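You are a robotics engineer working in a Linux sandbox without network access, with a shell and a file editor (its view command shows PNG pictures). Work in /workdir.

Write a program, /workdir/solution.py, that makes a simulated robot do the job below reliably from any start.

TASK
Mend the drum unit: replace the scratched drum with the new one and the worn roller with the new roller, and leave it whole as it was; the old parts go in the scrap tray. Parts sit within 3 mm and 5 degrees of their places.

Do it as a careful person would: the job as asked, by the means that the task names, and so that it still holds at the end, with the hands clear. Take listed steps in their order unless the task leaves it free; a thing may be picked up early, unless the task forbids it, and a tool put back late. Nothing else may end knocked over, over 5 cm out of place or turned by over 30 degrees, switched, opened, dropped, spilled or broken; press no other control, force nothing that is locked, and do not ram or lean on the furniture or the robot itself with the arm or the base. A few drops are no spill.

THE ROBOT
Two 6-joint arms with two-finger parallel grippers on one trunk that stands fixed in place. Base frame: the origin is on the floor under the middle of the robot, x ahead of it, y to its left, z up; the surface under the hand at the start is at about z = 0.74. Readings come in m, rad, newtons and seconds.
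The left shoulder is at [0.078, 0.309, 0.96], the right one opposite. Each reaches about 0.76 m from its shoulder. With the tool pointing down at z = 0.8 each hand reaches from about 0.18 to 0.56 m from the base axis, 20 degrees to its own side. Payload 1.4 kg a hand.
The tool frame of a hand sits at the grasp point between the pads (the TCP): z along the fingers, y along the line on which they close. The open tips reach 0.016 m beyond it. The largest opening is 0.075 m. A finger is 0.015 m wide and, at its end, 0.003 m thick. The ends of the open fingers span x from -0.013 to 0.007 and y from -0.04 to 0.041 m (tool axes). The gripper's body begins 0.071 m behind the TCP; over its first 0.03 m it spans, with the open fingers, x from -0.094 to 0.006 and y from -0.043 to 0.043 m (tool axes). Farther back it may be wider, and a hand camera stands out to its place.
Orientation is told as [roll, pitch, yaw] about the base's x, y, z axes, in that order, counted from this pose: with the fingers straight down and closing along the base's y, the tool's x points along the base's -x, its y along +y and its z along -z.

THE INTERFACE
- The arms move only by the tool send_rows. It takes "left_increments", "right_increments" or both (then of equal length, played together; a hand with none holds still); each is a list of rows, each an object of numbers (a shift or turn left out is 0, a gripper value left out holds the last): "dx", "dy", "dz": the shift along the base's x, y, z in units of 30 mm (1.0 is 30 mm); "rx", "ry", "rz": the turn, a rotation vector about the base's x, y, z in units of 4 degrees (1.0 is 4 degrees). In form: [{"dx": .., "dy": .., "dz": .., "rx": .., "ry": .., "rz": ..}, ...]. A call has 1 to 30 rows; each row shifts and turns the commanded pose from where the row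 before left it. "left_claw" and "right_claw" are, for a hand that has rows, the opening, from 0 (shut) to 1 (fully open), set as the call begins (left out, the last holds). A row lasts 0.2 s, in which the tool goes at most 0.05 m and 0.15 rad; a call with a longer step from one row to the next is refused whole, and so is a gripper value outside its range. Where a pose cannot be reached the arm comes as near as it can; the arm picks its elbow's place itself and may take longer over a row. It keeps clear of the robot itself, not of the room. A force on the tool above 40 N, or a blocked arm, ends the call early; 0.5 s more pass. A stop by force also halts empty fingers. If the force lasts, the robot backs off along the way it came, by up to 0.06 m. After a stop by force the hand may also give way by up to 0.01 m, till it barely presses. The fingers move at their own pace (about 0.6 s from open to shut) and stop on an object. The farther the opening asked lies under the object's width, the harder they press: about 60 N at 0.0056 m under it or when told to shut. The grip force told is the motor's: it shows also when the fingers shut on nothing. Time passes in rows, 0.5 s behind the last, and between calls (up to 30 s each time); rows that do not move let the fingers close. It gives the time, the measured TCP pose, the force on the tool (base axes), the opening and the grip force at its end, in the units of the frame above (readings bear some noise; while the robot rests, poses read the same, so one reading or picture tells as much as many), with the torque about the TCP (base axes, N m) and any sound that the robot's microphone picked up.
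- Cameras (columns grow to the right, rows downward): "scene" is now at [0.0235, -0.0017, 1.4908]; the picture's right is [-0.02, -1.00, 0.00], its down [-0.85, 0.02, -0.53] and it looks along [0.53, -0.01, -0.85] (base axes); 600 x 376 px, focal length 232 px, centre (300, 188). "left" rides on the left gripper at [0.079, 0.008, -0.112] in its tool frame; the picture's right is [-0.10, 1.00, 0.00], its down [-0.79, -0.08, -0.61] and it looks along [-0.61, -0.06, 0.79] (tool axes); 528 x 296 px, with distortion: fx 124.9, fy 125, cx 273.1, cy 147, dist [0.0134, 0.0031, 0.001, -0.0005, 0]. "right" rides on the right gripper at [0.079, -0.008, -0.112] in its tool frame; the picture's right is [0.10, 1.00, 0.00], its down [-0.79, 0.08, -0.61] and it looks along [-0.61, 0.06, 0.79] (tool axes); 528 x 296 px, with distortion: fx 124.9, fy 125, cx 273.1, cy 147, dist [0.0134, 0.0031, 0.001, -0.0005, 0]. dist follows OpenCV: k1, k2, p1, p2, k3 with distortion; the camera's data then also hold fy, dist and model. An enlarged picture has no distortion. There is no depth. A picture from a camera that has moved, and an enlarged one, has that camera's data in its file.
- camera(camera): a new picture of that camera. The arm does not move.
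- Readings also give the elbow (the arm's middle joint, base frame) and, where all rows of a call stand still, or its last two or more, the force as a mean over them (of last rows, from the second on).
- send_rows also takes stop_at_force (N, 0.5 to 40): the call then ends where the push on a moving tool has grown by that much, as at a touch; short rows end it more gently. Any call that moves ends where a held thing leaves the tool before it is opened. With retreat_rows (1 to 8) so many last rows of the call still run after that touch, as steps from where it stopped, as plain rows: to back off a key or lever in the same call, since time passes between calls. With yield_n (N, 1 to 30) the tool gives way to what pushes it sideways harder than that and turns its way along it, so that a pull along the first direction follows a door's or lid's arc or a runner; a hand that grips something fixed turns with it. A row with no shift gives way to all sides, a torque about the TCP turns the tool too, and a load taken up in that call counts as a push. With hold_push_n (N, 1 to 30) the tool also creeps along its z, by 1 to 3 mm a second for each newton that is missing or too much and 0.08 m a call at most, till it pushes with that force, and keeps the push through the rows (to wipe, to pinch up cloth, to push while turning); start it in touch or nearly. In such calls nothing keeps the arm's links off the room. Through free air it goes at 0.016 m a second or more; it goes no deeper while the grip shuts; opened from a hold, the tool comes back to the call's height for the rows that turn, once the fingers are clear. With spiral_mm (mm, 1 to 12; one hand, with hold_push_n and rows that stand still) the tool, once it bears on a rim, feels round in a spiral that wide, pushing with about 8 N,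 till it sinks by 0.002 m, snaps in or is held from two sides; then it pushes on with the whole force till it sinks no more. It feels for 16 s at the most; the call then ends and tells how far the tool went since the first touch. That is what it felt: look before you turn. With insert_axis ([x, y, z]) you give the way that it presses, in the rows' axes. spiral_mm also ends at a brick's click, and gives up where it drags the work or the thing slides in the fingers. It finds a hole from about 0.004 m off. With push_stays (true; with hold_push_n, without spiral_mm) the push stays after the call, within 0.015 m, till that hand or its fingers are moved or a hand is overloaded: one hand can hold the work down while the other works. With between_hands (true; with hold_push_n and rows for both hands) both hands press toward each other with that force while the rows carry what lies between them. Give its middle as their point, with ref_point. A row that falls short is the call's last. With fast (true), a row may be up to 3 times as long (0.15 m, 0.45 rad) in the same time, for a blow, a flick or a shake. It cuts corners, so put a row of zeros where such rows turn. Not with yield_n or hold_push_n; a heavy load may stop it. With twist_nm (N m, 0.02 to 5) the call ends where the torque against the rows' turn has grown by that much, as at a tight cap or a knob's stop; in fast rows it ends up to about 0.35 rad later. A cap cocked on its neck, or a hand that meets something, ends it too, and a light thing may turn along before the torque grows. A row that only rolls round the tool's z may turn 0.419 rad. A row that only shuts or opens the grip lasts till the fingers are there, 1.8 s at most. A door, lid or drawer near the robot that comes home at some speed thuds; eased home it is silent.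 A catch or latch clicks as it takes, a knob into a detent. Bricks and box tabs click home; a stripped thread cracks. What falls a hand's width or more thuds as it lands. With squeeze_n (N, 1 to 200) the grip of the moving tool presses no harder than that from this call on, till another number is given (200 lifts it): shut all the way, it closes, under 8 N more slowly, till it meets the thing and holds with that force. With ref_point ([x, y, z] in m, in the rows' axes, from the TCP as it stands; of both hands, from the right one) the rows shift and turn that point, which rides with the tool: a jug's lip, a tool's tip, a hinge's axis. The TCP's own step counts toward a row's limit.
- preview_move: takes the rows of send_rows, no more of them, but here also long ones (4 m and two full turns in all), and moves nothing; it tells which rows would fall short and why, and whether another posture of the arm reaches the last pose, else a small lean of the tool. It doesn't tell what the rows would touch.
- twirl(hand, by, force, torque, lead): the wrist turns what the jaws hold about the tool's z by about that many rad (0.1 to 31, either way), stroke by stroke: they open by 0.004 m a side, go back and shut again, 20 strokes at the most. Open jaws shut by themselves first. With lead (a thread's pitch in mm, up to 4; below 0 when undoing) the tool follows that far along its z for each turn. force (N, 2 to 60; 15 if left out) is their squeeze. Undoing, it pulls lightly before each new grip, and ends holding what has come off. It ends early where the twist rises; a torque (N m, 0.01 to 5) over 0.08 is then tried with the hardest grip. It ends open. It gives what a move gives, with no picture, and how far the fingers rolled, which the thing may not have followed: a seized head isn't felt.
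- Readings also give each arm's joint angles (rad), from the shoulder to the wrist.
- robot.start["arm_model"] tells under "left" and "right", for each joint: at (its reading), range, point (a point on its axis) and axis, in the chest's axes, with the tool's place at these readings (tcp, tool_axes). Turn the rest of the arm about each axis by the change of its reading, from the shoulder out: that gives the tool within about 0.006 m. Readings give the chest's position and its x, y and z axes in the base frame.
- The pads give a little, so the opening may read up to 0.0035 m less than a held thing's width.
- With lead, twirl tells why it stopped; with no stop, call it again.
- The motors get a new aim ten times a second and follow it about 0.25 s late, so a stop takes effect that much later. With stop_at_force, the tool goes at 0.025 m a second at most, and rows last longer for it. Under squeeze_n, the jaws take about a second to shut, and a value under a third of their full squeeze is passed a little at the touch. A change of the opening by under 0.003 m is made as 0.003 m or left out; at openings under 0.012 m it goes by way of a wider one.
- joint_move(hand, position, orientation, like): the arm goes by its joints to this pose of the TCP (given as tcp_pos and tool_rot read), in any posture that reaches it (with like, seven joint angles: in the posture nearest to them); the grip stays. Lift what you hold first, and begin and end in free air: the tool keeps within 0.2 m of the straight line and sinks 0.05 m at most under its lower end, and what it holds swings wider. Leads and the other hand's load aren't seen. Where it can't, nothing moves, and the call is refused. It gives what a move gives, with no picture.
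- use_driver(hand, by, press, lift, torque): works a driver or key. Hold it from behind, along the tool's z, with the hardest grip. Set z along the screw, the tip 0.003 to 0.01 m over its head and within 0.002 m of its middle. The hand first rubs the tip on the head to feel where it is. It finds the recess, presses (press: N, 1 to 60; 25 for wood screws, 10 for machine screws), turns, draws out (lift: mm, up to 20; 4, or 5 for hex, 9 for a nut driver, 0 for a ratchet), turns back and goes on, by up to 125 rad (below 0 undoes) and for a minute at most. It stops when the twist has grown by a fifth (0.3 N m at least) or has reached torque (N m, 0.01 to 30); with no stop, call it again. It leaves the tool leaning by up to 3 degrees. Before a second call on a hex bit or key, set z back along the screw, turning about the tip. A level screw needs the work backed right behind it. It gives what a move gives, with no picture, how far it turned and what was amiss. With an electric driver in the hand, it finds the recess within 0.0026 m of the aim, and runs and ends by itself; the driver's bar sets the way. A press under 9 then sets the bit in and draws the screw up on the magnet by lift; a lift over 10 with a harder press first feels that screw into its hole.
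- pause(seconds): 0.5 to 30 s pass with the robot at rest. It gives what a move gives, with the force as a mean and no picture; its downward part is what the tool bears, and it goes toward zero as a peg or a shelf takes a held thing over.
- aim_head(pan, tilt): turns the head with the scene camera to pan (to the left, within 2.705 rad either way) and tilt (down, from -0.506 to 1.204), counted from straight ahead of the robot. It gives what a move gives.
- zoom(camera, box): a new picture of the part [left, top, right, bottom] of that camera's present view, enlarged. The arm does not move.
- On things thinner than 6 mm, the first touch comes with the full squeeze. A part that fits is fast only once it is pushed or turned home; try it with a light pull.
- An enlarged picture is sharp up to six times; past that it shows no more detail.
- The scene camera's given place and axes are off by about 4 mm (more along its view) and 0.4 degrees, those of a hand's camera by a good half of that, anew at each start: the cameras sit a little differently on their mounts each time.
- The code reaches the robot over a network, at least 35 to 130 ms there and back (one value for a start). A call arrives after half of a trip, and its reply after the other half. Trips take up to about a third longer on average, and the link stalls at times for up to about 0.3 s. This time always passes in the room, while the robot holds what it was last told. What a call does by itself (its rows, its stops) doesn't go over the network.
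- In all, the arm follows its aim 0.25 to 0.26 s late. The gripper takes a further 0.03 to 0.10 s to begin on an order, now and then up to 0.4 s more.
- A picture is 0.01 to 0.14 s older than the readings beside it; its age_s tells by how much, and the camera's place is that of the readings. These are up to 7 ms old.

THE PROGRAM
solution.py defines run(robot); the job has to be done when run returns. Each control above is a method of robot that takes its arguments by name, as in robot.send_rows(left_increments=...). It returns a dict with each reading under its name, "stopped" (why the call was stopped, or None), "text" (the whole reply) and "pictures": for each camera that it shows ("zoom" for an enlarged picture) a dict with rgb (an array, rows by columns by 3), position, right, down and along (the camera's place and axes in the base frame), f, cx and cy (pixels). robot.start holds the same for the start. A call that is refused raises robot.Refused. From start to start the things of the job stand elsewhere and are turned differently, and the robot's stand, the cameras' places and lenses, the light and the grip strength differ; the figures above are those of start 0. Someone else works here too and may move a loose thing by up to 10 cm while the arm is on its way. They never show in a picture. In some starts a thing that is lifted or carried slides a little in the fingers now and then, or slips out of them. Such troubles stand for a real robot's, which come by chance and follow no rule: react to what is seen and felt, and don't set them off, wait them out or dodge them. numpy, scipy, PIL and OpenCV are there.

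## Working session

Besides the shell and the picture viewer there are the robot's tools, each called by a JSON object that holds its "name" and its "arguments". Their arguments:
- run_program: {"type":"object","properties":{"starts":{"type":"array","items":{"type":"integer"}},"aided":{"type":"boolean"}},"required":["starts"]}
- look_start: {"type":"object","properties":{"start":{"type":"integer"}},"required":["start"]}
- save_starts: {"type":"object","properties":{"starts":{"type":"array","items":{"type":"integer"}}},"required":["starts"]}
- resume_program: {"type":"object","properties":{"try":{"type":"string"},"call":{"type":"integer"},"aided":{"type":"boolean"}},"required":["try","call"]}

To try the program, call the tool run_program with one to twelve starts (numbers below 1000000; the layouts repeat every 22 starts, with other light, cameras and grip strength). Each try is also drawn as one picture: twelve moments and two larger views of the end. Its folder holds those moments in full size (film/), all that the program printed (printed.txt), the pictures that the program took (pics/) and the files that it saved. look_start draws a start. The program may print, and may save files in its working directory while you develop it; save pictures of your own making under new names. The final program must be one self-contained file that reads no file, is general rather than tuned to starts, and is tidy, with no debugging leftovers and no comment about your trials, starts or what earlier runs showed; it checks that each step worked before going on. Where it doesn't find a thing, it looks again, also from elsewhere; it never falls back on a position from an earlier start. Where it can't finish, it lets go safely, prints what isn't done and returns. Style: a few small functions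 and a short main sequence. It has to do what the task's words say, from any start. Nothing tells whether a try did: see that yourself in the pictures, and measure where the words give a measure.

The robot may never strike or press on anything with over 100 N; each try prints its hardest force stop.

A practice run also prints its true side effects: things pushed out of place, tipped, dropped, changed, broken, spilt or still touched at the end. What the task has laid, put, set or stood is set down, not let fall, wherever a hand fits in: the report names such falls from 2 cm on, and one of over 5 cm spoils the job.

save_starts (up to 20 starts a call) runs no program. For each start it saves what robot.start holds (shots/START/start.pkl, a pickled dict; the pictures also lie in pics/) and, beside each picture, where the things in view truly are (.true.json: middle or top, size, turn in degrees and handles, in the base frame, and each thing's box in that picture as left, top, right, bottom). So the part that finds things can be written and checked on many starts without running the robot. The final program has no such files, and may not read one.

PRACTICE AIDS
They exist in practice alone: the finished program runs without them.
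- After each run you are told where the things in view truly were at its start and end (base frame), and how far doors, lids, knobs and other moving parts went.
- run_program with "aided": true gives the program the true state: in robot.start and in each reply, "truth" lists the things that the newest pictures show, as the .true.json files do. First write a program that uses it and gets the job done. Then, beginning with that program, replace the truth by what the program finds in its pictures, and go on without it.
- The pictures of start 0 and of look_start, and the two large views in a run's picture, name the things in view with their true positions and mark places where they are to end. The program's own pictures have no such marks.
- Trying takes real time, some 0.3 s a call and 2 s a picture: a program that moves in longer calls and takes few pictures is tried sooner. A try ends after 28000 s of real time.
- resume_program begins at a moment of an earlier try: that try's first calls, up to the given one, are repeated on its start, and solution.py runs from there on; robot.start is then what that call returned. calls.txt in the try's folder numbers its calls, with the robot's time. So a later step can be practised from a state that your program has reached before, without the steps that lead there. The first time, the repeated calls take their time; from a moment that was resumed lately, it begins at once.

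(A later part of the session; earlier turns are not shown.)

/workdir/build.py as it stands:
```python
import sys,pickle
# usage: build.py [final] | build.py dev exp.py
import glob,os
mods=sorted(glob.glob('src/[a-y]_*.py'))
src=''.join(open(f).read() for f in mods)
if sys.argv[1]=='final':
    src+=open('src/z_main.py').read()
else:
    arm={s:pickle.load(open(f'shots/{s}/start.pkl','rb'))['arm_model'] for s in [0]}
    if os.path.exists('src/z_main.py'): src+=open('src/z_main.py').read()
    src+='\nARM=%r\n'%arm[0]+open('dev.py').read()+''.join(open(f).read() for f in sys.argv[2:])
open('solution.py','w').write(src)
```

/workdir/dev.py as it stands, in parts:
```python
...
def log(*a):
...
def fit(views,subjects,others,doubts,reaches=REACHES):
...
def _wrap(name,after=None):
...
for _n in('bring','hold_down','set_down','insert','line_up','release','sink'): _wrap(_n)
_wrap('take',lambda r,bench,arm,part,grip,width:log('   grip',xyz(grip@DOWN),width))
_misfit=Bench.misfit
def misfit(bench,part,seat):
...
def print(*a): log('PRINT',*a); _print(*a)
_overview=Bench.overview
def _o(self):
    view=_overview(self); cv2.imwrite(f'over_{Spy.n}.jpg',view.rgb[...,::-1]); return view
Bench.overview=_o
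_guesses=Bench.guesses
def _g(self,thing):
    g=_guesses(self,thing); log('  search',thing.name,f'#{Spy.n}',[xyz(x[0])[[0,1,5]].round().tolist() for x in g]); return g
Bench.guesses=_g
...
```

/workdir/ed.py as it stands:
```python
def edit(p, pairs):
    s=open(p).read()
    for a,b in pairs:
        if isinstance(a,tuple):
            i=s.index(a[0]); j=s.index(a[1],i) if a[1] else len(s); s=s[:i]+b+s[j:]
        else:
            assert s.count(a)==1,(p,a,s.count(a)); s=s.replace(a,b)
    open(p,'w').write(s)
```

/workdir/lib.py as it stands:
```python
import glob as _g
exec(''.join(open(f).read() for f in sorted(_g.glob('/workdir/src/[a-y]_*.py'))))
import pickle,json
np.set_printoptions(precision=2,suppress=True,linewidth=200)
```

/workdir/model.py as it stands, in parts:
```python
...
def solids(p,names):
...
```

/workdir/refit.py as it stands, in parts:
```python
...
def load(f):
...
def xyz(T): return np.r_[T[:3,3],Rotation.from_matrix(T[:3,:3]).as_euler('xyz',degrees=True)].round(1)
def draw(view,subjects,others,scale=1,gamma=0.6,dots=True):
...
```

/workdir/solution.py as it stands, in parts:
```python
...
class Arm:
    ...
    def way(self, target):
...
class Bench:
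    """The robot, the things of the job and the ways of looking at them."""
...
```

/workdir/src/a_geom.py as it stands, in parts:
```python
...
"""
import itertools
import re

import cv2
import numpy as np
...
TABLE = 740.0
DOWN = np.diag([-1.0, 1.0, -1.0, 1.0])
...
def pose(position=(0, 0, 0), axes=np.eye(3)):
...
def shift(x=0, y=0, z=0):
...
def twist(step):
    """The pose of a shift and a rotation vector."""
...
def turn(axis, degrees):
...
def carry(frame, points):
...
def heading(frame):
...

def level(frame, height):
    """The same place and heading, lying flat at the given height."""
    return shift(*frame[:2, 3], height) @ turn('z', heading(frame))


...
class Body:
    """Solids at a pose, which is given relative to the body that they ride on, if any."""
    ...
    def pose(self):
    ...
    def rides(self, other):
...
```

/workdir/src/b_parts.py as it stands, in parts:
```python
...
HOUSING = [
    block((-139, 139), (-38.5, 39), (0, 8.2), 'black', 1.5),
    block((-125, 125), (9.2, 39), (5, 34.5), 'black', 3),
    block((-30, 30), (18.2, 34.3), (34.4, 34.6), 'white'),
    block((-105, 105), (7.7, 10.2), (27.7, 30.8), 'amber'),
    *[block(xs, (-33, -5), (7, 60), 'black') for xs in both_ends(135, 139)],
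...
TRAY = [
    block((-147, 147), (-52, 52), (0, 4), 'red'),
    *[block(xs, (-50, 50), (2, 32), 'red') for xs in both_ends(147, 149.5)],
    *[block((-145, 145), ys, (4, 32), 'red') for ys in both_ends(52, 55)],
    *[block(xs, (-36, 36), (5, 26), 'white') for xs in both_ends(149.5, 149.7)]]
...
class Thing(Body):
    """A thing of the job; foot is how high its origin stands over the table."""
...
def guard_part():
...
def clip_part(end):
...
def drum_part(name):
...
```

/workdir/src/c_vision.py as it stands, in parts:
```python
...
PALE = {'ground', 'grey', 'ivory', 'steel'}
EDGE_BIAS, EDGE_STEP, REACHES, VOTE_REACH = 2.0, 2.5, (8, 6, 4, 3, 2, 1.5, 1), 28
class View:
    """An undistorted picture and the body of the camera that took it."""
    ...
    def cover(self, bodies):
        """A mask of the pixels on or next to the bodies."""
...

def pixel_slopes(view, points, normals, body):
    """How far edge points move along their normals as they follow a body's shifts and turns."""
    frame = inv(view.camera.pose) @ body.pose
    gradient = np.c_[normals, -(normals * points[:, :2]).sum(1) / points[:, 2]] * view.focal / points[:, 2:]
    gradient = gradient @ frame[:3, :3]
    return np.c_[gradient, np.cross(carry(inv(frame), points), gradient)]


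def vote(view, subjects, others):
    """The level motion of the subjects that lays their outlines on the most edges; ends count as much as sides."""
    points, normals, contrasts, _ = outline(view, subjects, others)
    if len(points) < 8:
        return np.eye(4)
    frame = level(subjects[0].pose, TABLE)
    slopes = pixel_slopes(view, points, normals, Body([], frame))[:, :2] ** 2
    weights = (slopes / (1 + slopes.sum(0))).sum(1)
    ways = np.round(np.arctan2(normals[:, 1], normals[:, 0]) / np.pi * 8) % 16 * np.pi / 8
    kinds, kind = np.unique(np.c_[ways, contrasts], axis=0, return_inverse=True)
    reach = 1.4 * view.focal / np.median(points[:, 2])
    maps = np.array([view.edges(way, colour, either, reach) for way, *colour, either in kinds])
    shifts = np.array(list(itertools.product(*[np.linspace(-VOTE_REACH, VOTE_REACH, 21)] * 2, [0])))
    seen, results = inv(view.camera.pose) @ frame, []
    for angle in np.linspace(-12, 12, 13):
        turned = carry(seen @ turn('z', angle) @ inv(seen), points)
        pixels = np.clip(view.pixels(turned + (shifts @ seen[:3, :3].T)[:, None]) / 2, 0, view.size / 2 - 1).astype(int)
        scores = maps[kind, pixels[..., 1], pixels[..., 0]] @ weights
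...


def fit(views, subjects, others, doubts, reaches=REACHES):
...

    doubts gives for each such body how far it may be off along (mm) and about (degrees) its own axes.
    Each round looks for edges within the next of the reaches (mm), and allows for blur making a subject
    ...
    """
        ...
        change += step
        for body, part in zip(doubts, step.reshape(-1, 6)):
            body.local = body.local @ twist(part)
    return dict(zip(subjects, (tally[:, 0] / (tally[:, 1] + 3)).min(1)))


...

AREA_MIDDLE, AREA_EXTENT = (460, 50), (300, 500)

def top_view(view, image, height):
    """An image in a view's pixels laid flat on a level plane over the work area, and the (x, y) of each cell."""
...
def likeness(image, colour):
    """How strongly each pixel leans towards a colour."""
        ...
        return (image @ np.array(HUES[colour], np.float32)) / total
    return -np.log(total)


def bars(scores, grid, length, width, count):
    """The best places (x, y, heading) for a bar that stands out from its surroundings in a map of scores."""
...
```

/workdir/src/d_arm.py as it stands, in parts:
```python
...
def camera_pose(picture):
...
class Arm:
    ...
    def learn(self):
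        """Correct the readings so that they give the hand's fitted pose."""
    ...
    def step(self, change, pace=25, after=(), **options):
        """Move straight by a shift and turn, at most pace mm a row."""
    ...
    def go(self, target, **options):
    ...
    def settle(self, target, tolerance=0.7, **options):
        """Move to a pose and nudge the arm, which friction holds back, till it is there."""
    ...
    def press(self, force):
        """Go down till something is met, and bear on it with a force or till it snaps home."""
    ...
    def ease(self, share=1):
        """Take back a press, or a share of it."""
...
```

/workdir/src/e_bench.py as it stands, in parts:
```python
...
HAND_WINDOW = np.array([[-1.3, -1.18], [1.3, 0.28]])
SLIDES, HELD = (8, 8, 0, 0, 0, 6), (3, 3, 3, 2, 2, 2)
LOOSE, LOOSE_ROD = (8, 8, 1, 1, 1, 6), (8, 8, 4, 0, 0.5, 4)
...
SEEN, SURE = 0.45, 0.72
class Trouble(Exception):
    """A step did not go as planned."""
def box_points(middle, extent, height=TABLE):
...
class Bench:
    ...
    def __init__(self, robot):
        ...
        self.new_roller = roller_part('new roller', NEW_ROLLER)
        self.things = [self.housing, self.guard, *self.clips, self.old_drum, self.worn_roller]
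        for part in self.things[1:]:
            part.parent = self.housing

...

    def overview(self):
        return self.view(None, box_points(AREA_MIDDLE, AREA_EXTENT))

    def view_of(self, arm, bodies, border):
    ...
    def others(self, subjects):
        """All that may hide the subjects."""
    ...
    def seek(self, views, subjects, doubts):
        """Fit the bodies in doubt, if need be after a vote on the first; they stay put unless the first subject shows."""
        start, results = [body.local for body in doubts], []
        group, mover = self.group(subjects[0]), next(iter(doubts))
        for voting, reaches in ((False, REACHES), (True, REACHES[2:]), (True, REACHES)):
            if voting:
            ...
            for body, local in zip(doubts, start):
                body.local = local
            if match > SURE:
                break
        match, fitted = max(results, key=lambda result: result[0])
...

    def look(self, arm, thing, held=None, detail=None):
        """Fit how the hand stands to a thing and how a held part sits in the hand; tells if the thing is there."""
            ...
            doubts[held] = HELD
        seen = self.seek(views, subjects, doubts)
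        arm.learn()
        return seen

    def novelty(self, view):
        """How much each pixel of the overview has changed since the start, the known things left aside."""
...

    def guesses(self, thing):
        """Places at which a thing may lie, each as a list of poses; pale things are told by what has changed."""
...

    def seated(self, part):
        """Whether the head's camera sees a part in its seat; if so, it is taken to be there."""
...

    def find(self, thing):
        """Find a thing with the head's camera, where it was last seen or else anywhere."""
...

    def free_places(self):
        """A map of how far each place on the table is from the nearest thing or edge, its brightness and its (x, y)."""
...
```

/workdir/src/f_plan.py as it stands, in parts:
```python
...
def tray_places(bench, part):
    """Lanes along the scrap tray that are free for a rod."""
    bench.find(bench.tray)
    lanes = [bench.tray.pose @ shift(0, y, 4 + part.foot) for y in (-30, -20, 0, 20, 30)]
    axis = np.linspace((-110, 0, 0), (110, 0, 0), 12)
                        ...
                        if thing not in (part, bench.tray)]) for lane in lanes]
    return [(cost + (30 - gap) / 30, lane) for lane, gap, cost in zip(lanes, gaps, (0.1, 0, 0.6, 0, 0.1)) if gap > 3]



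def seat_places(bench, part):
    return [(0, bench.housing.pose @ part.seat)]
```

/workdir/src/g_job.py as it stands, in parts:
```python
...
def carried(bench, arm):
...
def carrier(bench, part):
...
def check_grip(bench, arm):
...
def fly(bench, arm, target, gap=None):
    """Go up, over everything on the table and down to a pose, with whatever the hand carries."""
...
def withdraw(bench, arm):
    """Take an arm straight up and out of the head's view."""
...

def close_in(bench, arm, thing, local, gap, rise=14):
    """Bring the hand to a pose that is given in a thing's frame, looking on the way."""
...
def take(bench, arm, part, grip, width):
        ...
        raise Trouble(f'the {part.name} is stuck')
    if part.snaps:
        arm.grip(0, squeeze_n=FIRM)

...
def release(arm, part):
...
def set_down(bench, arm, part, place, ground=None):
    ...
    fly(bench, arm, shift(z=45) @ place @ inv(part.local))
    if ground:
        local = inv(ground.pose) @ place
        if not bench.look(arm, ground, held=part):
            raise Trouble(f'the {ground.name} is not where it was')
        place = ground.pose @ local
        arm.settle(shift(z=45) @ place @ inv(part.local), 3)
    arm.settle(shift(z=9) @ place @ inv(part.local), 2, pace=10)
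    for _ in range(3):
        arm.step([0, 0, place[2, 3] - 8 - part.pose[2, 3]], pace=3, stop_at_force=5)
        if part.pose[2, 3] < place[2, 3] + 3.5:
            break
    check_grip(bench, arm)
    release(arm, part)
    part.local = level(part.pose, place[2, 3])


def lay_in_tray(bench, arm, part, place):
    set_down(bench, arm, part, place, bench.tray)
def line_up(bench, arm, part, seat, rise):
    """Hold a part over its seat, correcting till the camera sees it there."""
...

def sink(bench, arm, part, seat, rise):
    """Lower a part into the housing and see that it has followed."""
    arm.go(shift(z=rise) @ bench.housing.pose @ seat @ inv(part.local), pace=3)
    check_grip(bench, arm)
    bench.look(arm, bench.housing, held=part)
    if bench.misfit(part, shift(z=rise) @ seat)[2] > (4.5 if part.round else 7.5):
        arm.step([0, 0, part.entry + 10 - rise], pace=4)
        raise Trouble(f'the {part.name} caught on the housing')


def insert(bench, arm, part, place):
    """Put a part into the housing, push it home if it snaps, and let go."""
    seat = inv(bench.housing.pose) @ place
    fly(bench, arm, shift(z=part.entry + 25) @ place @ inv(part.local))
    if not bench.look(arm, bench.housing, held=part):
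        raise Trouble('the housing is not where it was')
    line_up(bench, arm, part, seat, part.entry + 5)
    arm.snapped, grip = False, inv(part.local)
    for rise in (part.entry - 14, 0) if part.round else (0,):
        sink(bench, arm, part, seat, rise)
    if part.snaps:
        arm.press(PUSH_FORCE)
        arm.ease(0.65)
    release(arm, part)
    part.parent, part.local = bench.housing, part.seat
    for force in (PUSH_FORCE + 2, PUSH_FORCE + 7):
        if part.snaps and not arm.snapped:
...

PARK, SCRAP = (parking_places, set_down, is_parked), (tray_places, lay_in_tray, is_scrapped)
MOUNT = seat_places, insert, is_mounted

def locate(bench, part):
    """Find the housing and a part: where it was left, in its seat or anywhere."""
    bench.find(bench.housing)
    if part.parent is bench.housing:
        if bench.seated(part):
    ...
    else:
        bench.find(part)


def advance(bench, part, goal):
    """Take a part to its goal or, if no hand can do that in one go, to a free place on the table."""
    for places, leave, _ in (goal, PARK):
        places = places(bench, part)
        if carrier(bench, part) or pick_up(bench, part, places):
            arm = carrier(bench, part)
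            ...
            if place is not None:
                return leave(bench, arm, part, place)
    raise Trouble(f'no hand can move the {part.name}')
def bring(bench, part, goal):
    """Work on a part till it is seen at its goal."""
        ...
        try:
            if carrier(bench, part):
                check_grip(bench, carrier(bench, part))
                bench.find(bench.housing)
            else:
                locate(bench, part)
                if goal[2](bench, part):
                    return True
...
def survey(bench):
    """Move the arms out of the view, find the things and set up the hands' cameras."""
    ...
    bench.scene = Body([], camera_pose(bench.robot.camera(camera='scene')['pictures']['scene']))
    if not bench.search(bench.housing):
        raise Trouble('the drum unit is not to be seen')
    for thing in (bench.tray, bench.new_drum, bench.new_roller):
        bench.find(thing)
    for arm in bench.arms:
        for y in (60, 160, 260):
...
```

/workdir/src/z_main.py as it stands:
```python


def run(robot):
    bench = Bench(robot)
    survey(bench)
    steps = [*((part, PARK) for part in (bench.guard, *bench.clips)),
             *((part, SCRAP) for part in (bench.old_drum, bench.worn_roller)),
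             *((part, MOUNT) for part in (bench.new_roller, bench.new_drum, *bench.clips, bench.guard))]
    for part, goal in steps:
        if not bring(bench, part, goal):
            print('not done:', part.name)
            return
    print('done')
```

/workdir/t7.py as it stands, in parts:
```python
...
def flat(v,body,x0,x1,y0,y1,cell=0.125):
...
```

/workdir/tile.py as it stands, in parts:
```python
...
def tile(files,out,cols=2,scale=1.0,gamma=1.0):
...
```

View /workdir/v/a.png

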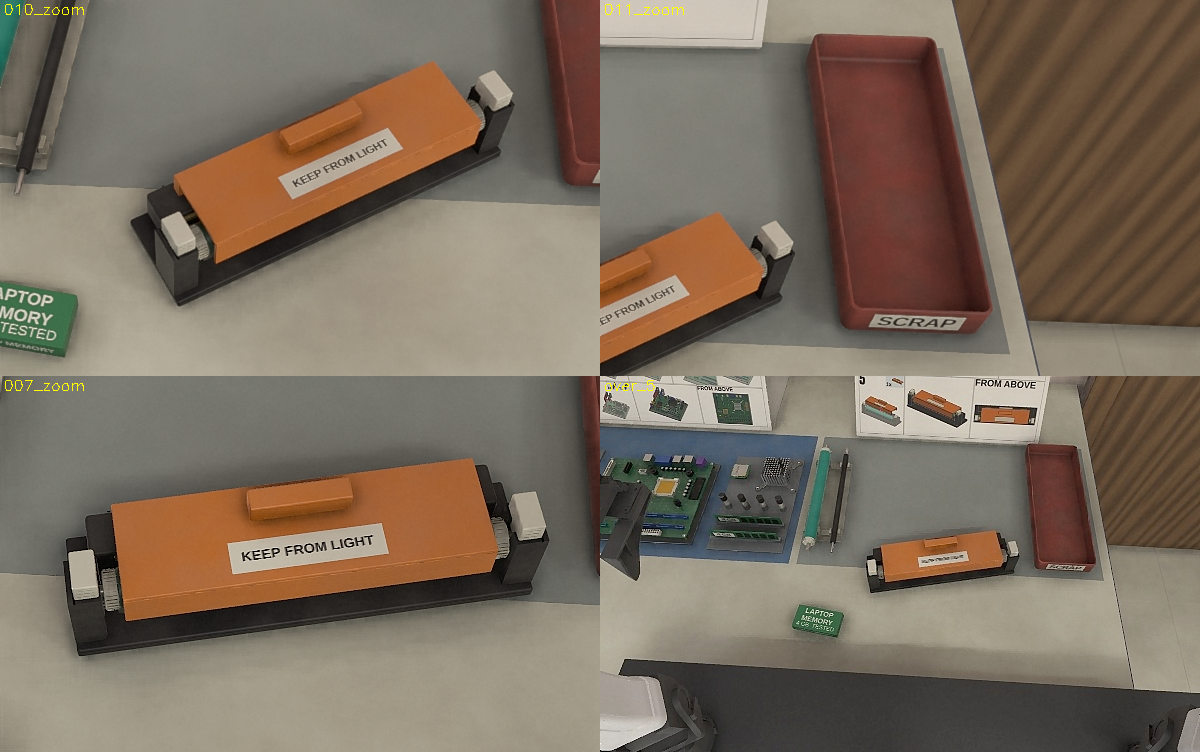

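```bash
cd /workdir && cat runs/026_start8/pics/011_zoom.json; cat > t9.py <<'E'
from refit import *
def pic(f):
    d=json.load(open(f+'.json')); d['rgb']=cv2.imread(f+'.png')[...,::-1].copy(); return d
ims=[]
for f,thing,at in (('runs/026_start8/pics/011_zoom',Thing('tray',TRAY),(660.8,-315.8,177.9)),('runs/026_start9/pics/007_zoom',Thing('housing',HOUSING),(399.5,-19.2,-78.6))):
  for doubt in (SLIDES,(8,8,6,0,0,6),(8,8,6,.7,.7,6)):
    p=pic(f); cam=Body([],camera_pose(p)); v=View(p,cam)
    thing.local=shift(*at[:2],TABLE)@turn('z',at[2]); G=[thing]
    if thing.name=='housing':
        for x in (guard_part(),clip_part(1),clip_part(-1),drum_part('d')): x.parent=thing; G.append(x)
    thing.local=vote(v,G,[])@thing.local
    m=fit([v],G,[],{thing:doubt},REACHES[2:]); print(m[thing],xyz(thing.pose)); ims.append(draw(v,G,[]))
import tile; tile.tile(ims,'v/a.png',3)
E
python3 t9.py
```

```text
{"position": [0.021, 0.0034, 1.4883], "right": [0.0509, -0.9987, 0.0], "down": [-0.8666, -0.0442, -0.497], "along": [0.4964, 0.0253, -0.8677], "f": 1105.9, "cx": -118.0, "cy": 380.4, "age_s": 0.114}0.803774668631955 [ 659.3 -313.2  740.    -0.     0.  -179.9]
0.7531365496920427 [ 656.8 -311.6  743.6    0.     0.  -179.9]
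0.7435698581205871 [ 658.8 -312.7  741.1    0.     0.2 -179.8]
0.5733426807938494 [399.6 -19.4 740.   -0.   -0.  -78.6]
0.8731225887497744 [402.2 -18.9 734.8  -0.    0.  -78.6]
0.8785672397208569 [401.1 -18.7 735.7  -0.7   0.4 -78.4]
```

View /workdir/v/a.png

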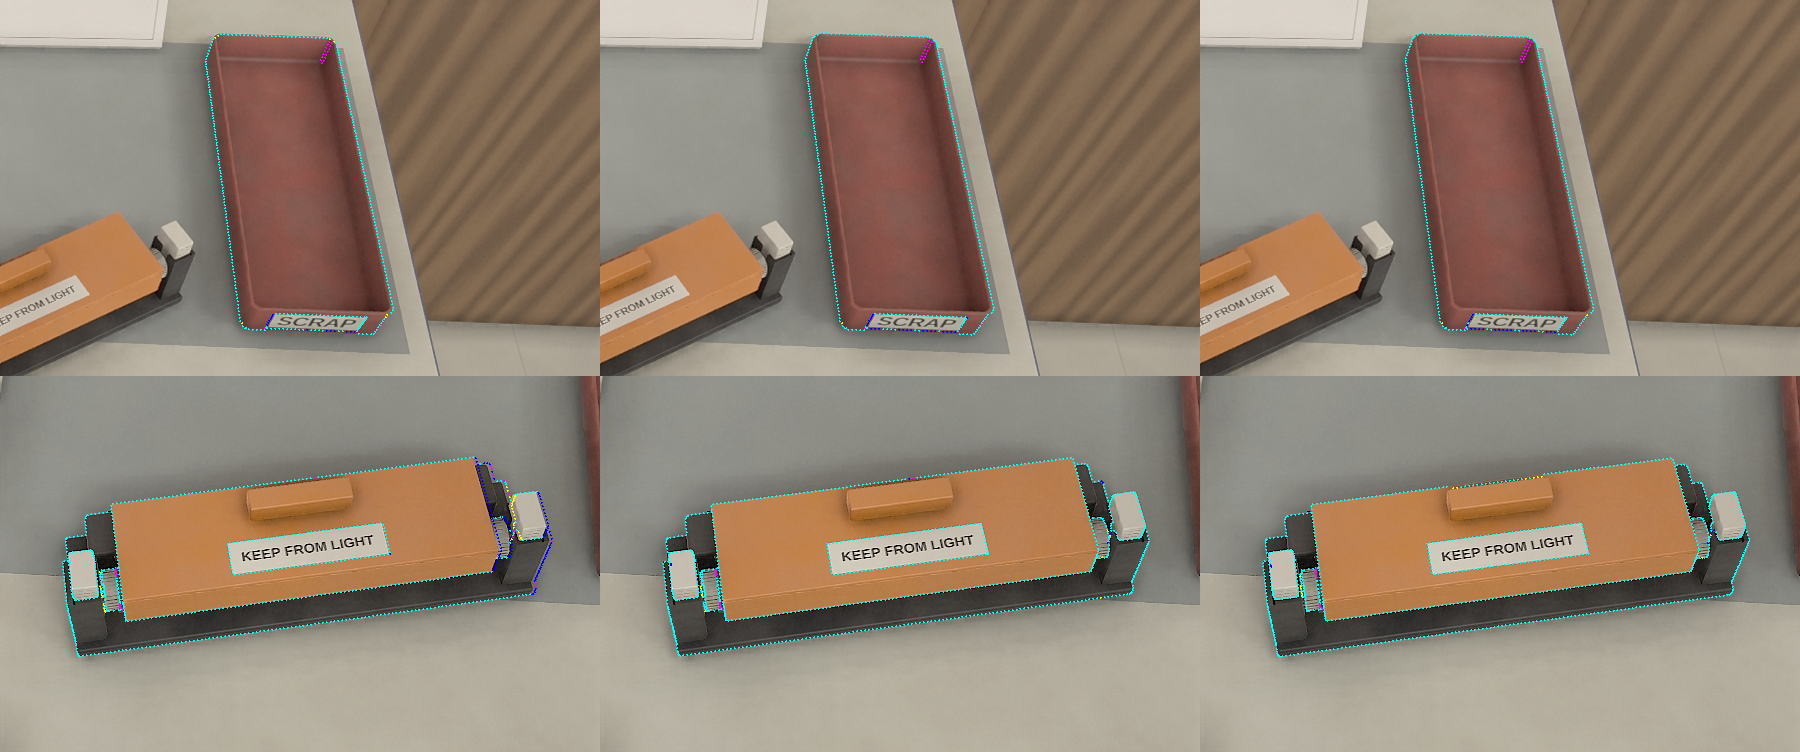

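```bash
cd /workdir && for s in 2 3 5; do echo == $s; grep -A9 -E '^set_down (left|right) (clip|guard)' runs/026_start$s/log.txt | grep -E '^    #|set_down' | cut -c1-150 | head -30; done
```

```text
== 2
== 3
== 5
```

```bash
cd /workdir && for s in 2 3 5; do echo == $s; awk '/^set_down/{p=1} p{print} /^release/{p=0}' runs/026_start$s/log.txt | grep -E '^    #|set_down' | cut -c1-150 | head -27; done
```

```text
== 2
set_down right scratched drum scrap tray #199
    #200 r t 274.7 p [403.8 -13.5 856.9] [ -0.9 -14.2 111. ] F [-1.5 -0.7 -2.7] g 22.9 54 
    #201 r t 279.7 p [ 522.7 -227.3  857.4] [  2.8 -11.4   3.3] F [-3.2 -0.2 -1. ] g 22.9 54 
    #202 r t 280.7 p [ 521.7 -230.4  812.6] [  3.2 -11.3   3.1] F [-6.2 -0.3  0.6] g 22.9 54 
    #205 r t 282.5 p [ 517.2 -232.8  809.5] [  1.1 -11.6   3.1] F [ 8.8  0.1 -1.8] g 22.9 54 
    #206 r t 283.9 p [ 518.8 -232.7  776.6] [  1.1 -12.2   3.1] F [-0.6 -0.1  0.8] g 22.9 54 
    #207 r t 285.8 p [ 519.2 -232.4  765.8] [  1.1 -12.4   3.1] F [0.4 0.8 0. ] g 22.9 54 ['stopped in row 6 (right hand): the force on the tool chang
set_down right worn roller scrap tray #231
    #232 r t 316.6 p [403.5 -14.4 851.5] [ -1.5 -13.8 111.3] F [ 3.6  2.9 -2.1] g 10.7 54 
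    #233 r t 322.2 p [ 521.1 -178.9  853.2] [  3.3 -11.8   3.3] F [ 3.3  0.7 -0.3] g 10.7 54 
    #234 r t 323.2 p [ 518.6 -178.2  810.6] [  3.4 -11.6   3.1] F [-0.8  0.1  2.1] g 10.7 54 
    #237 r t 324.9 p [ 514.6 -181.6  804.8] [  2.2 -11.8   3.1] F [ 7.9  2.4 -1.5] g 10.7 55 
    #238 r t 326.3 p [ 515.8 -182.9  771.7] [  2.4 -12.3   3. ] F [-2.3 -0.6  1.4] g 10.7 54 
    #239 r t 327.4 p [ 515.4 -182.8  769.5] [  2.3 -12.    2.9] F [ 6.2  1.9 -0.9] g 10.7 54 ['stopped in row 2 (right hand): the force on the tool ch
    #240 r t 328.7 p [ 514.5 -181.9  764.7] [  2.3 -12.1   3. ] F [ 3.5  0.1 -1.4] g 10.7 54 ['stopped in row 4 (right hand): the force on the tool ch
== 3
set_down right scratched drum scrap tray #205
    #206 r t 273.8 p [ 412.6 -105.9  851. ] [  1.9 -11.3  83.4] F [-0.5 -0.4 -2.6] g 22.8 52 
    #207 r t 277.3 p [ 518.1 -331.3  852. ] [ 2.1 -9.5  2.1] F [ 0.5  0.5 -0.9] g 22.8 52 
    #208 r t 278.2 p [ 519.2 -332.3  808.8] [ 2.1 -9.4  1.8] F [ 0.4 -0.4  3.1] g 22.8 52 
    #211 r t 279.9 p [ 514.7 -335.4  804.7] [-0.5 -9.   1.8] F [ 7.2 -1.7 -1.6] g 22.8 51 
    #212 r t 281.2 p [ 514.1 -333.   773.6] [-0.5 -9.7  2. ] F [-0.6 -0.5  0.7] g 22.8 52 
    #213 r t 282.3 p [ 514.1 -331.8  770.4] [-0.5 -9.4  2. ] F [-5.2  0.5  0. ] g 22.8 52 ['stopped in row 2 (right hand): the force on the tool chang
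    #214 r t 283.2 p [ 514.5 -331.5  769.4] [-0.5 -9.5  2. ] F [-1.7 -0.4 -0.3] g 22.8 52 ['stopped in row 2 (right hand): the force on the tool chang
    #215 r t 284.2 p [ 514.2 -331.3  768.2] [-0.5 -9.4  2. ] F [ 7.  -1.  -3.1] g 22.8 52 ['stopped in row 2 (right hand): the force on the tool chang
set_down right worn roller scrap tray #239
    #240 r t 314.1 p [ 411.5 -103.   850.2] [  1.6 -11.   83.8] F [ 1.2  0.2 -2.2] g 10.8 52 
    #241 r t 317.8 p [ 517.8 -282.5  851.1] [ 1.5 -9.1  2. ] F [-7.9  0.9 -1.2] g 10.8 52 
    #242 r t 318.8 p [ 519.  -283.4  809.5] [ 1.4 -9.1  1.7] F [-1.3  0.3  1.3] g 10.8 52 
    #245 r t 320.3 p [ 513.4 -285.1  803.3] [ 0.6 -8.8  1.9] F [ 6.2 -0.1 -1. ] g 10.8 52 
    #246 r t 321.6 p [ 515.8 -284.4  770.5] [ 0.2 -9.3  2.1] F [ 1.2 -0.4  0.4] g 10.8 52 
    #247 r t 323.0 p [ 515.7 -283.5  764. ] [ 0.3 -9.1  2.1] F [-4.7 -0.6  0.1] g 10.8 52 ['stopped in row 4 (right hand): the force on the tool chang
    #248 r t 324.3 p [ 516.7 -283.7  761.3] [ 0.3 -9.5  1.7] F [ 2.3  0.2 -0.8] g 10.8 52 ['stopped in row 4 (right hand): the force on the tool chang
== 5
set_down right scratched drum scrap tray #206
    #207 r t 295.7 p [ 498.9 -126.5  853.6] [ -0.5  -8.8 113.5] F [ 4.7  1.1 -2. ] g 22.8 53 
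    #208 r t 301.4 p [ 516.  -332.6  853.6] [ -1.8 -10.    1. ] F [ 9.  -0.9 -1.7] g 22.8 53 
    #209 r t 302.4 p [ 516.9 -332.8  812.8] [ -1.8 -10.2   1. ] F [-1.8  0.4  1.6] g 22.8 53 
    #212 r t 304.4 p [ 515.5 -333.   807.2] [ -2.8 -10.9   0.5] F [ 7.2  0.  -1.2] g 22.8 52 
    #213 r t 305.9 p [ 516.3 -333.3  773.5] [ -3.1 -10.9   0.7] F [-1.1  0.3 -0.2] g 22.8 53 
    #214 r t 307.1 p [ 514.8 -333.3  768.2] [ -3.1 -10.7   0.7] F [ 3.1 -0.7 -2.3] g 22.8 53 ['stopped in row 3 (right hand): the force on the tool ch
    #215 r t 308.1 p [ 514.6 -332.9  767.4] [ -3.1 -10.7   0.7] F [ 2.3 -0.1 -0.7] g 22.8 53 ['stopped in row 2 (right hand): the force on the tool ch
set_down right worn roller scrap tray #236
    #237 r t 336.4 p [ 500.7 -126.7  850.1] [ -1.3  -8.7 113.7] F [ 5.9  2.8 -1.7] g 10.9 53 
    #238 r t 342.5 p [ 512.  -282.8  847.2] [ -1.6 -10.9   0.9] F [-2.3 -0.5 -0.9] g 10.8 53 
    #239 r t 343.5 p [ 517.  -283.7  808.5] [ -1.6 -11.5   0.5] F [-0.5  0.7  0.8] g 10.8 53 
    #242 r t 346.8 p [ 514.5 -283.4  803.5] [ -2.6 -14.5   0.9] F [ 5.3 -1.  -0.8] g 10.8 53 
    #243 r t 348.3 p [ 513.3 -282.4  771.8] [ -2.5 -15.3   1. ] F [0.9 0.  0.4] g 10.8 53 
    #244 r t 349.6 p [ 512.6 -282.1  764.6] [ -2.5 -15.2   1. ] F [ 1.8  0.1 -2. ] g 10.8 52 ['stopped in row 4 (right hand): the force on the tool ch
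    #245 r t 350.7 p [ 512.8 -282.3  763.4] [ -2.5 -15.2   1. ] F [-4.6 -0.6 -0.3] g 10.8 54 ['stopped in row 2 (right hand): the force on the tool ch
```

```bash
cd /workdir && mkdir -p bak && cp -r src bak/src_0230 && cat > e.py <<'E'
from ed import edit
edit('src/a_geom.py',[
('''def level(frame, height):
    """The same place and heading, lying flat at the given height."""
    return shift(*frame[:2, 3], height) @ turn('z', heading(frame))
''','''def level(frame):
    """The same place and heading, lying flat."""
    return pose(frame[:3, 3]) @ turn('z', heading(frame))
''')])
edit('src/c_vision.py',[
('''def pixel_slopes(view, points, normals, body):
    """How far edge points move along their normals as they follow a body's shifts and turns."""
    frame = inv(view.camera.pose) @ body.pose
''','''def pixel_slopes(view, points, normals, body):
    """How far edge points move along their normals as they follow a body's shifts and turns in its level axes."""
    frame = inv(view.camera.pose) @ level(body.pose)
'''),
('''    frame = level(subjects[0].pose, TABLE)
    slopes = pixel_slopes(view, points, normals, Body([], frame))[:, :2] ** 2
''','''    frame = level(subjects[0].pose)
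    slopes = pixel_slopes(view, points, normals, subjects[0])[:, :2] ** 2
'''),
('(degrees) its own axes','(degrees) its level axes'),
('''            body.local = body.local @ twist(part)
''','''            axes = inv(body.pose) @ level(body.pose)
            body.local = body.local @ axes @ twist(part) @ inv(axes)
'''),
('AREA_MIDDLE, AREA_EXTENT = (460, 50), (300, 500)','AREA_MIDDLE, AREA_EXTENT = (490, 50), (330, 500)'),
('''    return -np.log(total)
''','''    return np.log(total) if colour == 'ivory' else -np.log(total)
''')])
edit('src/e_bench.py',[
('''    def overview(self):
        return self.view(None, box_points(AREA_MIDDLE, AREA_EXTENT))
''','''    def overview(self, arm=None):
        return self.view(arm, box_points(AREA_MIDDLE, AREA_EXTENT))
'''),
('''they stay put unless the first subject shows."""''','''they stay put unless the first subject shows.

        Gives that subject's match.
        """'''),
('''            body.local = local
        return match > SEEN
''','''            body.local = local
        return match
'''),
('''        seen = self.seek(views, subjects, doubts)
        arm.learn()
        return seen
''','''        match = self.seek(views, subjects, doubts)
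        arm.learn()
        return match > SEEN

    def inspect(self, arm, part):
        """Fit how a held part sits in the hand."""
        before = part.local
        if fit([self.view_of(arm, [part], 15)], [part], self.others([part]), {part: HELD}, REACHES[1:])[part] < SEEN:
            part.local = before
'''),
(('    def guesses(self, thing):','    def seated(self, part):'),'''    def guesses(self, thing, arm):
        """Places at which a thing may lie, each as a list of poses. The head tells pale things by what has changed."""
        marker, view = self.guard if self.guard.rides(thing) else thing, self.overview(arm)
        corners = carry(inv(thing.pose) @ marker.pose, np.vstack([solid.corners for solid in marker.solids[:2]]))
        (length, width, _), middle = np.ptp(corners, axis=0), (corners.min(0) + corners.max(0)) / 2
        height, colour = TABLE + thing.foot + 6 * thing.round, marker.solids[0].colour
        scores = self.novelty(view) if colour in PALE and not arm else likeness(view.image, colour)
        twins = [other for other in self.things if other.solids is thing.solids and other is not thing]
        scores[view.cover(twins)] = np.median(scores)
        turns = range(0, 180, 20) if thing in self.clips else (0, 180) if thing in (self.housing, self.guard) else (0,)
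        return [[shift(x, y, height) @ turn('z', angle + extra) @ shift(*-middle[:2]) for extra in turns]
                for x, y, angle in bars(*top_view(view, scores, height + middle[2]), length, width, 4)]

    def search(self, thing, arm=None):
        """Look for a thing all over the table, from the head or from an arm; tells if it was found."""
        group, start, results = self.group(thing), thing.local, []
        for guesses in self.guesses(thing, arm):
            thing.local = guesses[0]
            view = self.view_of(arm, group, 35)
            for guess in guesses:
                thing.local = guess
                thing.local = vote(view, group, self.others(group)) @ guess
                match = fit([view], group, self.others(group), {thing: ANYWHERE}, REACHES[2:])[thing]
                results.append((match, shift(z=guess[2, 3] - thing.local[2, 3]) @ thing.local))
            if max(match for match, _ in results) > SURE:
                break
        for _, thing.local in sorted(results, key=lambda result: -result[0])[:2]:
            if self.watch(thing, arm, SEEN + 0.1):
                return True
        thing.local = start
        return False

    def watch(self, thing, arm=None, least=SEEN):
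        """Fit a thing, about where it was, in a close picture from the head or an arm; tells if it is there."""
        group = self.group(thing)
        doubts = {group[0]: LOOSE_ROD if group[0].round else ANYWHERE if arm else SLIDES, self.scene: self.scene_doubt}
        return self.seek([self.view_of(arm, group, 25)], group, doubts) > least

'''),
(('    def find(self, thing):','    def free_places(self):'),''),
('SLIDES, HELD = (8, 8, 0, 0, 0, 6), (3, 3, 3, 2, 2, 2)','SLIDES, ANYWHERE, HELD = (8, 8, 0, 0, 0, 6), (8, 8, 6, 0, 0, 6), (3, 3, 3, 2, 2, 2)'),
])
edit('src/f_plan.py',[('''    bench.find(bench.tray)
''',''),('''if gap > 3]



def seat''','''if gap > 3]


def seat''')])
edit('src/g_job.py',[
('''def close_in(bench''','''def find(bench, thing):
    """Find a thing where it was last seen or else anywhere, from the head and then from either side."""
    found = thing in bench.things and bench.watch(thing) or bench.search(thing)
    for arm in bench.arms:
        if not found and not carried(bench, arm):
            middle = bench.housing.pose[1, 3] if bench.housing in bench.things else AREA_MIDDLE[1]
            fly(bench, arm, shift(440, middle + 250 * arm.side, 940) @ turn('z', -70 * arm.side) @ DOWN, 75)
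            found = bench.search(thing, arm)
            withdraw(bench, arm)
            found = found and (bench.watch(thing) or bench.first is not None)
    if not found:
        raise Trouble(f'the {thing.name} is not to be seen')
    if thing not in bench.things:
        bench.things.append(thing)


def close_in(bench'''),
(('''    if ground:
        local = inv''','def lay_in_tray'),'''    if ground:
        local = inv(ground.pose) @ place
        if not bench.look(arm, ground, held=part):
            raise Trouble(f'the {ground.name} is not where it was')
        place = ground.pose @ local
        arm.settle(shift(z=45) @ place @ inv(part.local), 3)
    else:
        bench.inspect(arm, part)
    arm.settle(shift(z=6) @ place @ inv(part.local), 2, pace=10)
    arm.press(0)
    arm.ease()
    check_grip(bench, arm)
    release(arm, part)
    part.local = pose((*part.pose[:2, 3], place[2, 3]), place[:3, :3])


'''),
(('def sink(','    if part.snaps:\n        arm.press(PUSH'),'''def sink(bench, arm, part, seat, rise):
    """Lower a part into the housing; if it does not follow, lift it out again. Tells if it followed."""
    arm.go(shift(z=rise) @ bench.housing.pose @ seat @ inv(part.local), pace=3)
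    check_grip(bench, arm)
    bench.look(arm, bench.housing, held=part)
    followed = bench.misfit(part, shift(z=rise) @ seat)[2] < 7.8
    if not followed:
        arm.step([0, 0, part.entry + 10 - rise], pace=4)
        bench.look(arm, bench.housing, held=part)
    return followed


def insert(bench, arm, part, place):
    """Put a part into the housing, push it home if it snaps, and let go."""
    seat = inv(bench.housing.pose) @ place
    fly(bench, arm, shift(z=part.entry + 25) @ place @ inv(part.local))
    if not bench.look(arm, bench.housing, held=part):
        raise Trouble('the housing is not where it was')
    for _ in range(3):
        line_up(bench, arm, part, seat, part.entry + 5)
        arm.snapped, grip = False, inv(part.local)
        if all(sink(bench, arm, part, seat, rise) for rise in ((part.entry - 14, 0) if part.round else (0,))):
            break
    else:
        raise Trouble(f'the {part.name} catches on the housing')
'''),
('''    """Find the housing and a part: where it was left, in its seat or anywhere."""
    bench.find(bench.housing)
''','''    """Find a part: where it was left, in its seat or anywhere."""
'''),
('''        bench.find(part)
''','''        find(bench, part)
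'''),
('''            if carrier(bench, part):
                check_grip(bench, carrier(bench, part))
                bench.find(bench.housing)
            else:
''','''            find(bench, bench.tray if goal is SCRAP else bench.housing)
            if carrier(bench, part):
                check_grip(bench, carrier(bench, part))
            else:
'''),
('''    if not bench.search(bench.housing):
        raise Trouble('the drum unit is not to be seen')
    for thing in (bench.tray, bench.new_drum, bench.new_roller):
        bench.find(thing)
''','''    find(bench, bench.housing)
    bench.scene_doubt = np.zeros(6)
    for thing in (bench.tray, bench.new_drum, bench.new_roller):
        find(bench, thing)
'''),
('''            find(bench, bench.tray if goal is SCRAP else bench.housing)
''','''            for thing in (bench.housing, bench.tray) if goal is SCRAP else (bench.housing,):
                find(bench, thing)
'''),
])
edit('src/e_bench.py',[('''        self.things = [self.housing, self.guard, *self.clips, self.old_drum, self.worn_roller]
        for part in self.things[1:]:
''','''        self.things = [self.guard, *self.clips, self.old_drum, self.worn_roller]
        for part in self.things:
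''')])
edit('dev.py',[('def _o(self):\n    view=_overview(self)','def _o(self,arm=None):\n    view=_overview(self,arm)'),
('def _g(self,thing):\n    g=_guesses(self,thing)','def _g(self,thing,arm):\n    g=_guesses(self,thing,arm)'),
("_wrap('take'","PARK=(parking_places,set_down,is_parked)\n_wrap('take'")])
E
python3 e.py && grep -n "level(" src/*.py && cat exp_d.py
```

```text
src/a_geom.py:58:def level(frame):
src/c_vision.py:131:    frame = inv(view.camera.pose) @ level(body.pose)
src/c_vision.py:142:    frame = level(subjects[0].pose)
src/c_vision.py:196:            axes = inv(body.pose) @ level(body.pose)
def run(robot):
    class R:
        start=dict(robot.start, pictures={'left':dict(position=[0,0,0],right=[1,0,0],down=[0,1,0],along=[0,0,1])})
        send_rows=staticmethod(robot.send_rows)
    arm=Arm(R,'left',dict(robot.start))
    arm.step([0,0,30])
    def lag():
        e=between(arm.told,arm.aim); return np.r_[e[:3],np.degrees(e[3:])].round(1)
    up=np.r_[0,0,12.,0,0,0]
    for n,still in ((24,0),(4,0),(4,5),(1,0)):
        out=[]
        for k in range(5):
            arm.send([up]+[STILL]+[-up/n]*n+[STILL]*still); out.append(lag()[:3])
        _print(n,still,*out)
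    out=[]
    for k in range(5): arm.send([STILL]*2); out.append(lag()[:3])
    _print('still',*out); out=[]
    for k in range(10): arm.send([-up/12]); out.append(lag()[:3])
    _print('1mm',*out); out=[]
    for k in range(10): arm.send([np.r_[.3,0,0,0,0,0]]); out.append(lag()[:3])
    _print('x.3mm',*out)
```

```bash
cd /workdir && cat > e.py <<'E'
from ed import edit
edit('src/a_geom.py',[('import itertools\nimport re\n','import itertools\nimport re\nfrom collections import namedtuple\n')])
edit('src/g_job.py',[
('''            found = found and (bench.watch(thing) or bench.first is not None)
''','''            bench.watch(thing)
'''),
(('PARK, SCRAP = (','def locate('),'''Goal = namedtuple('Goal', 'words places leave reached')
PARK = Goal('set aside', parking_places, set_down, is_parked)
SCRAP = Goal('in the scrap tray', tray_places, lay_in_tray, is_scrapped)
MOUNT = Goal('fitted', seat_places, insert, is_mounted)


'''),
('''    for places, leave, _ in (goal, PARK):
        places = places(bench, part)
''','''    for way in (goal, PARK):
        places = way.places(bench, part)
'''),
('return leave(bench, arm','return way.leave(bench, arm'),
('goal[2](bench','goal.reached(bench'),
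])
open('src/z_main.py','w').write('''

def job_steps(bench):
    """Each part with its goal, in order; the last steps look over what still shows of the work."""
    fasteners, old_parts = (*bench.clips, bench.guard), (bench.old_drum, bench.worn_roller)
    stages = ((fasteners[::-1], PARK), (old_parts, SCRAP), ((bench.new_roller, bench.new_drum, *fasteners), MOUNT),
              (old_parts, SCRAP), (bench.clips, MOUNT))
    return [(part, goal) for parts, goal in stages for part in parts]


def let_go(bench):
    """Set down what a hand still holds and take both hands away."""
    for arm in bench.arms:
        part = carried(bench, arm)
        if part:
            bring(bench, part, PARK)
        withdraw(bench, arm)


def run(robot):
    bench = Bench(robot)
    steps = job_steps(bench)
    undone = list(steps)
    try:
        survey(bench)
        for part, goal in steps:
            if bring(bench, part, goal):
                undone.remove((part, goal))
            elif goal is MOUNT or part.parent is bench.housing:
                break
            let_go(bench)
    except (Trouble, robot.Refused) as trouble:
        print(trouble)
    let_go(bench)
    for part, goal in dict.fromkeys(undone):
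        print(f'Not done: the {part.name} is not {goal.words}.')
    if not undone:
        print('The drum unit is mended.')
''')
edit('dev.py',[("PARK=(parking_places,set_down,is_parked)\n","PARK=PARK._replace(leave=set_down)\n")])
E
python3 e.py && python3 build.py dev && python3 -m py_compile solution.py
```

```text
(no output)
```

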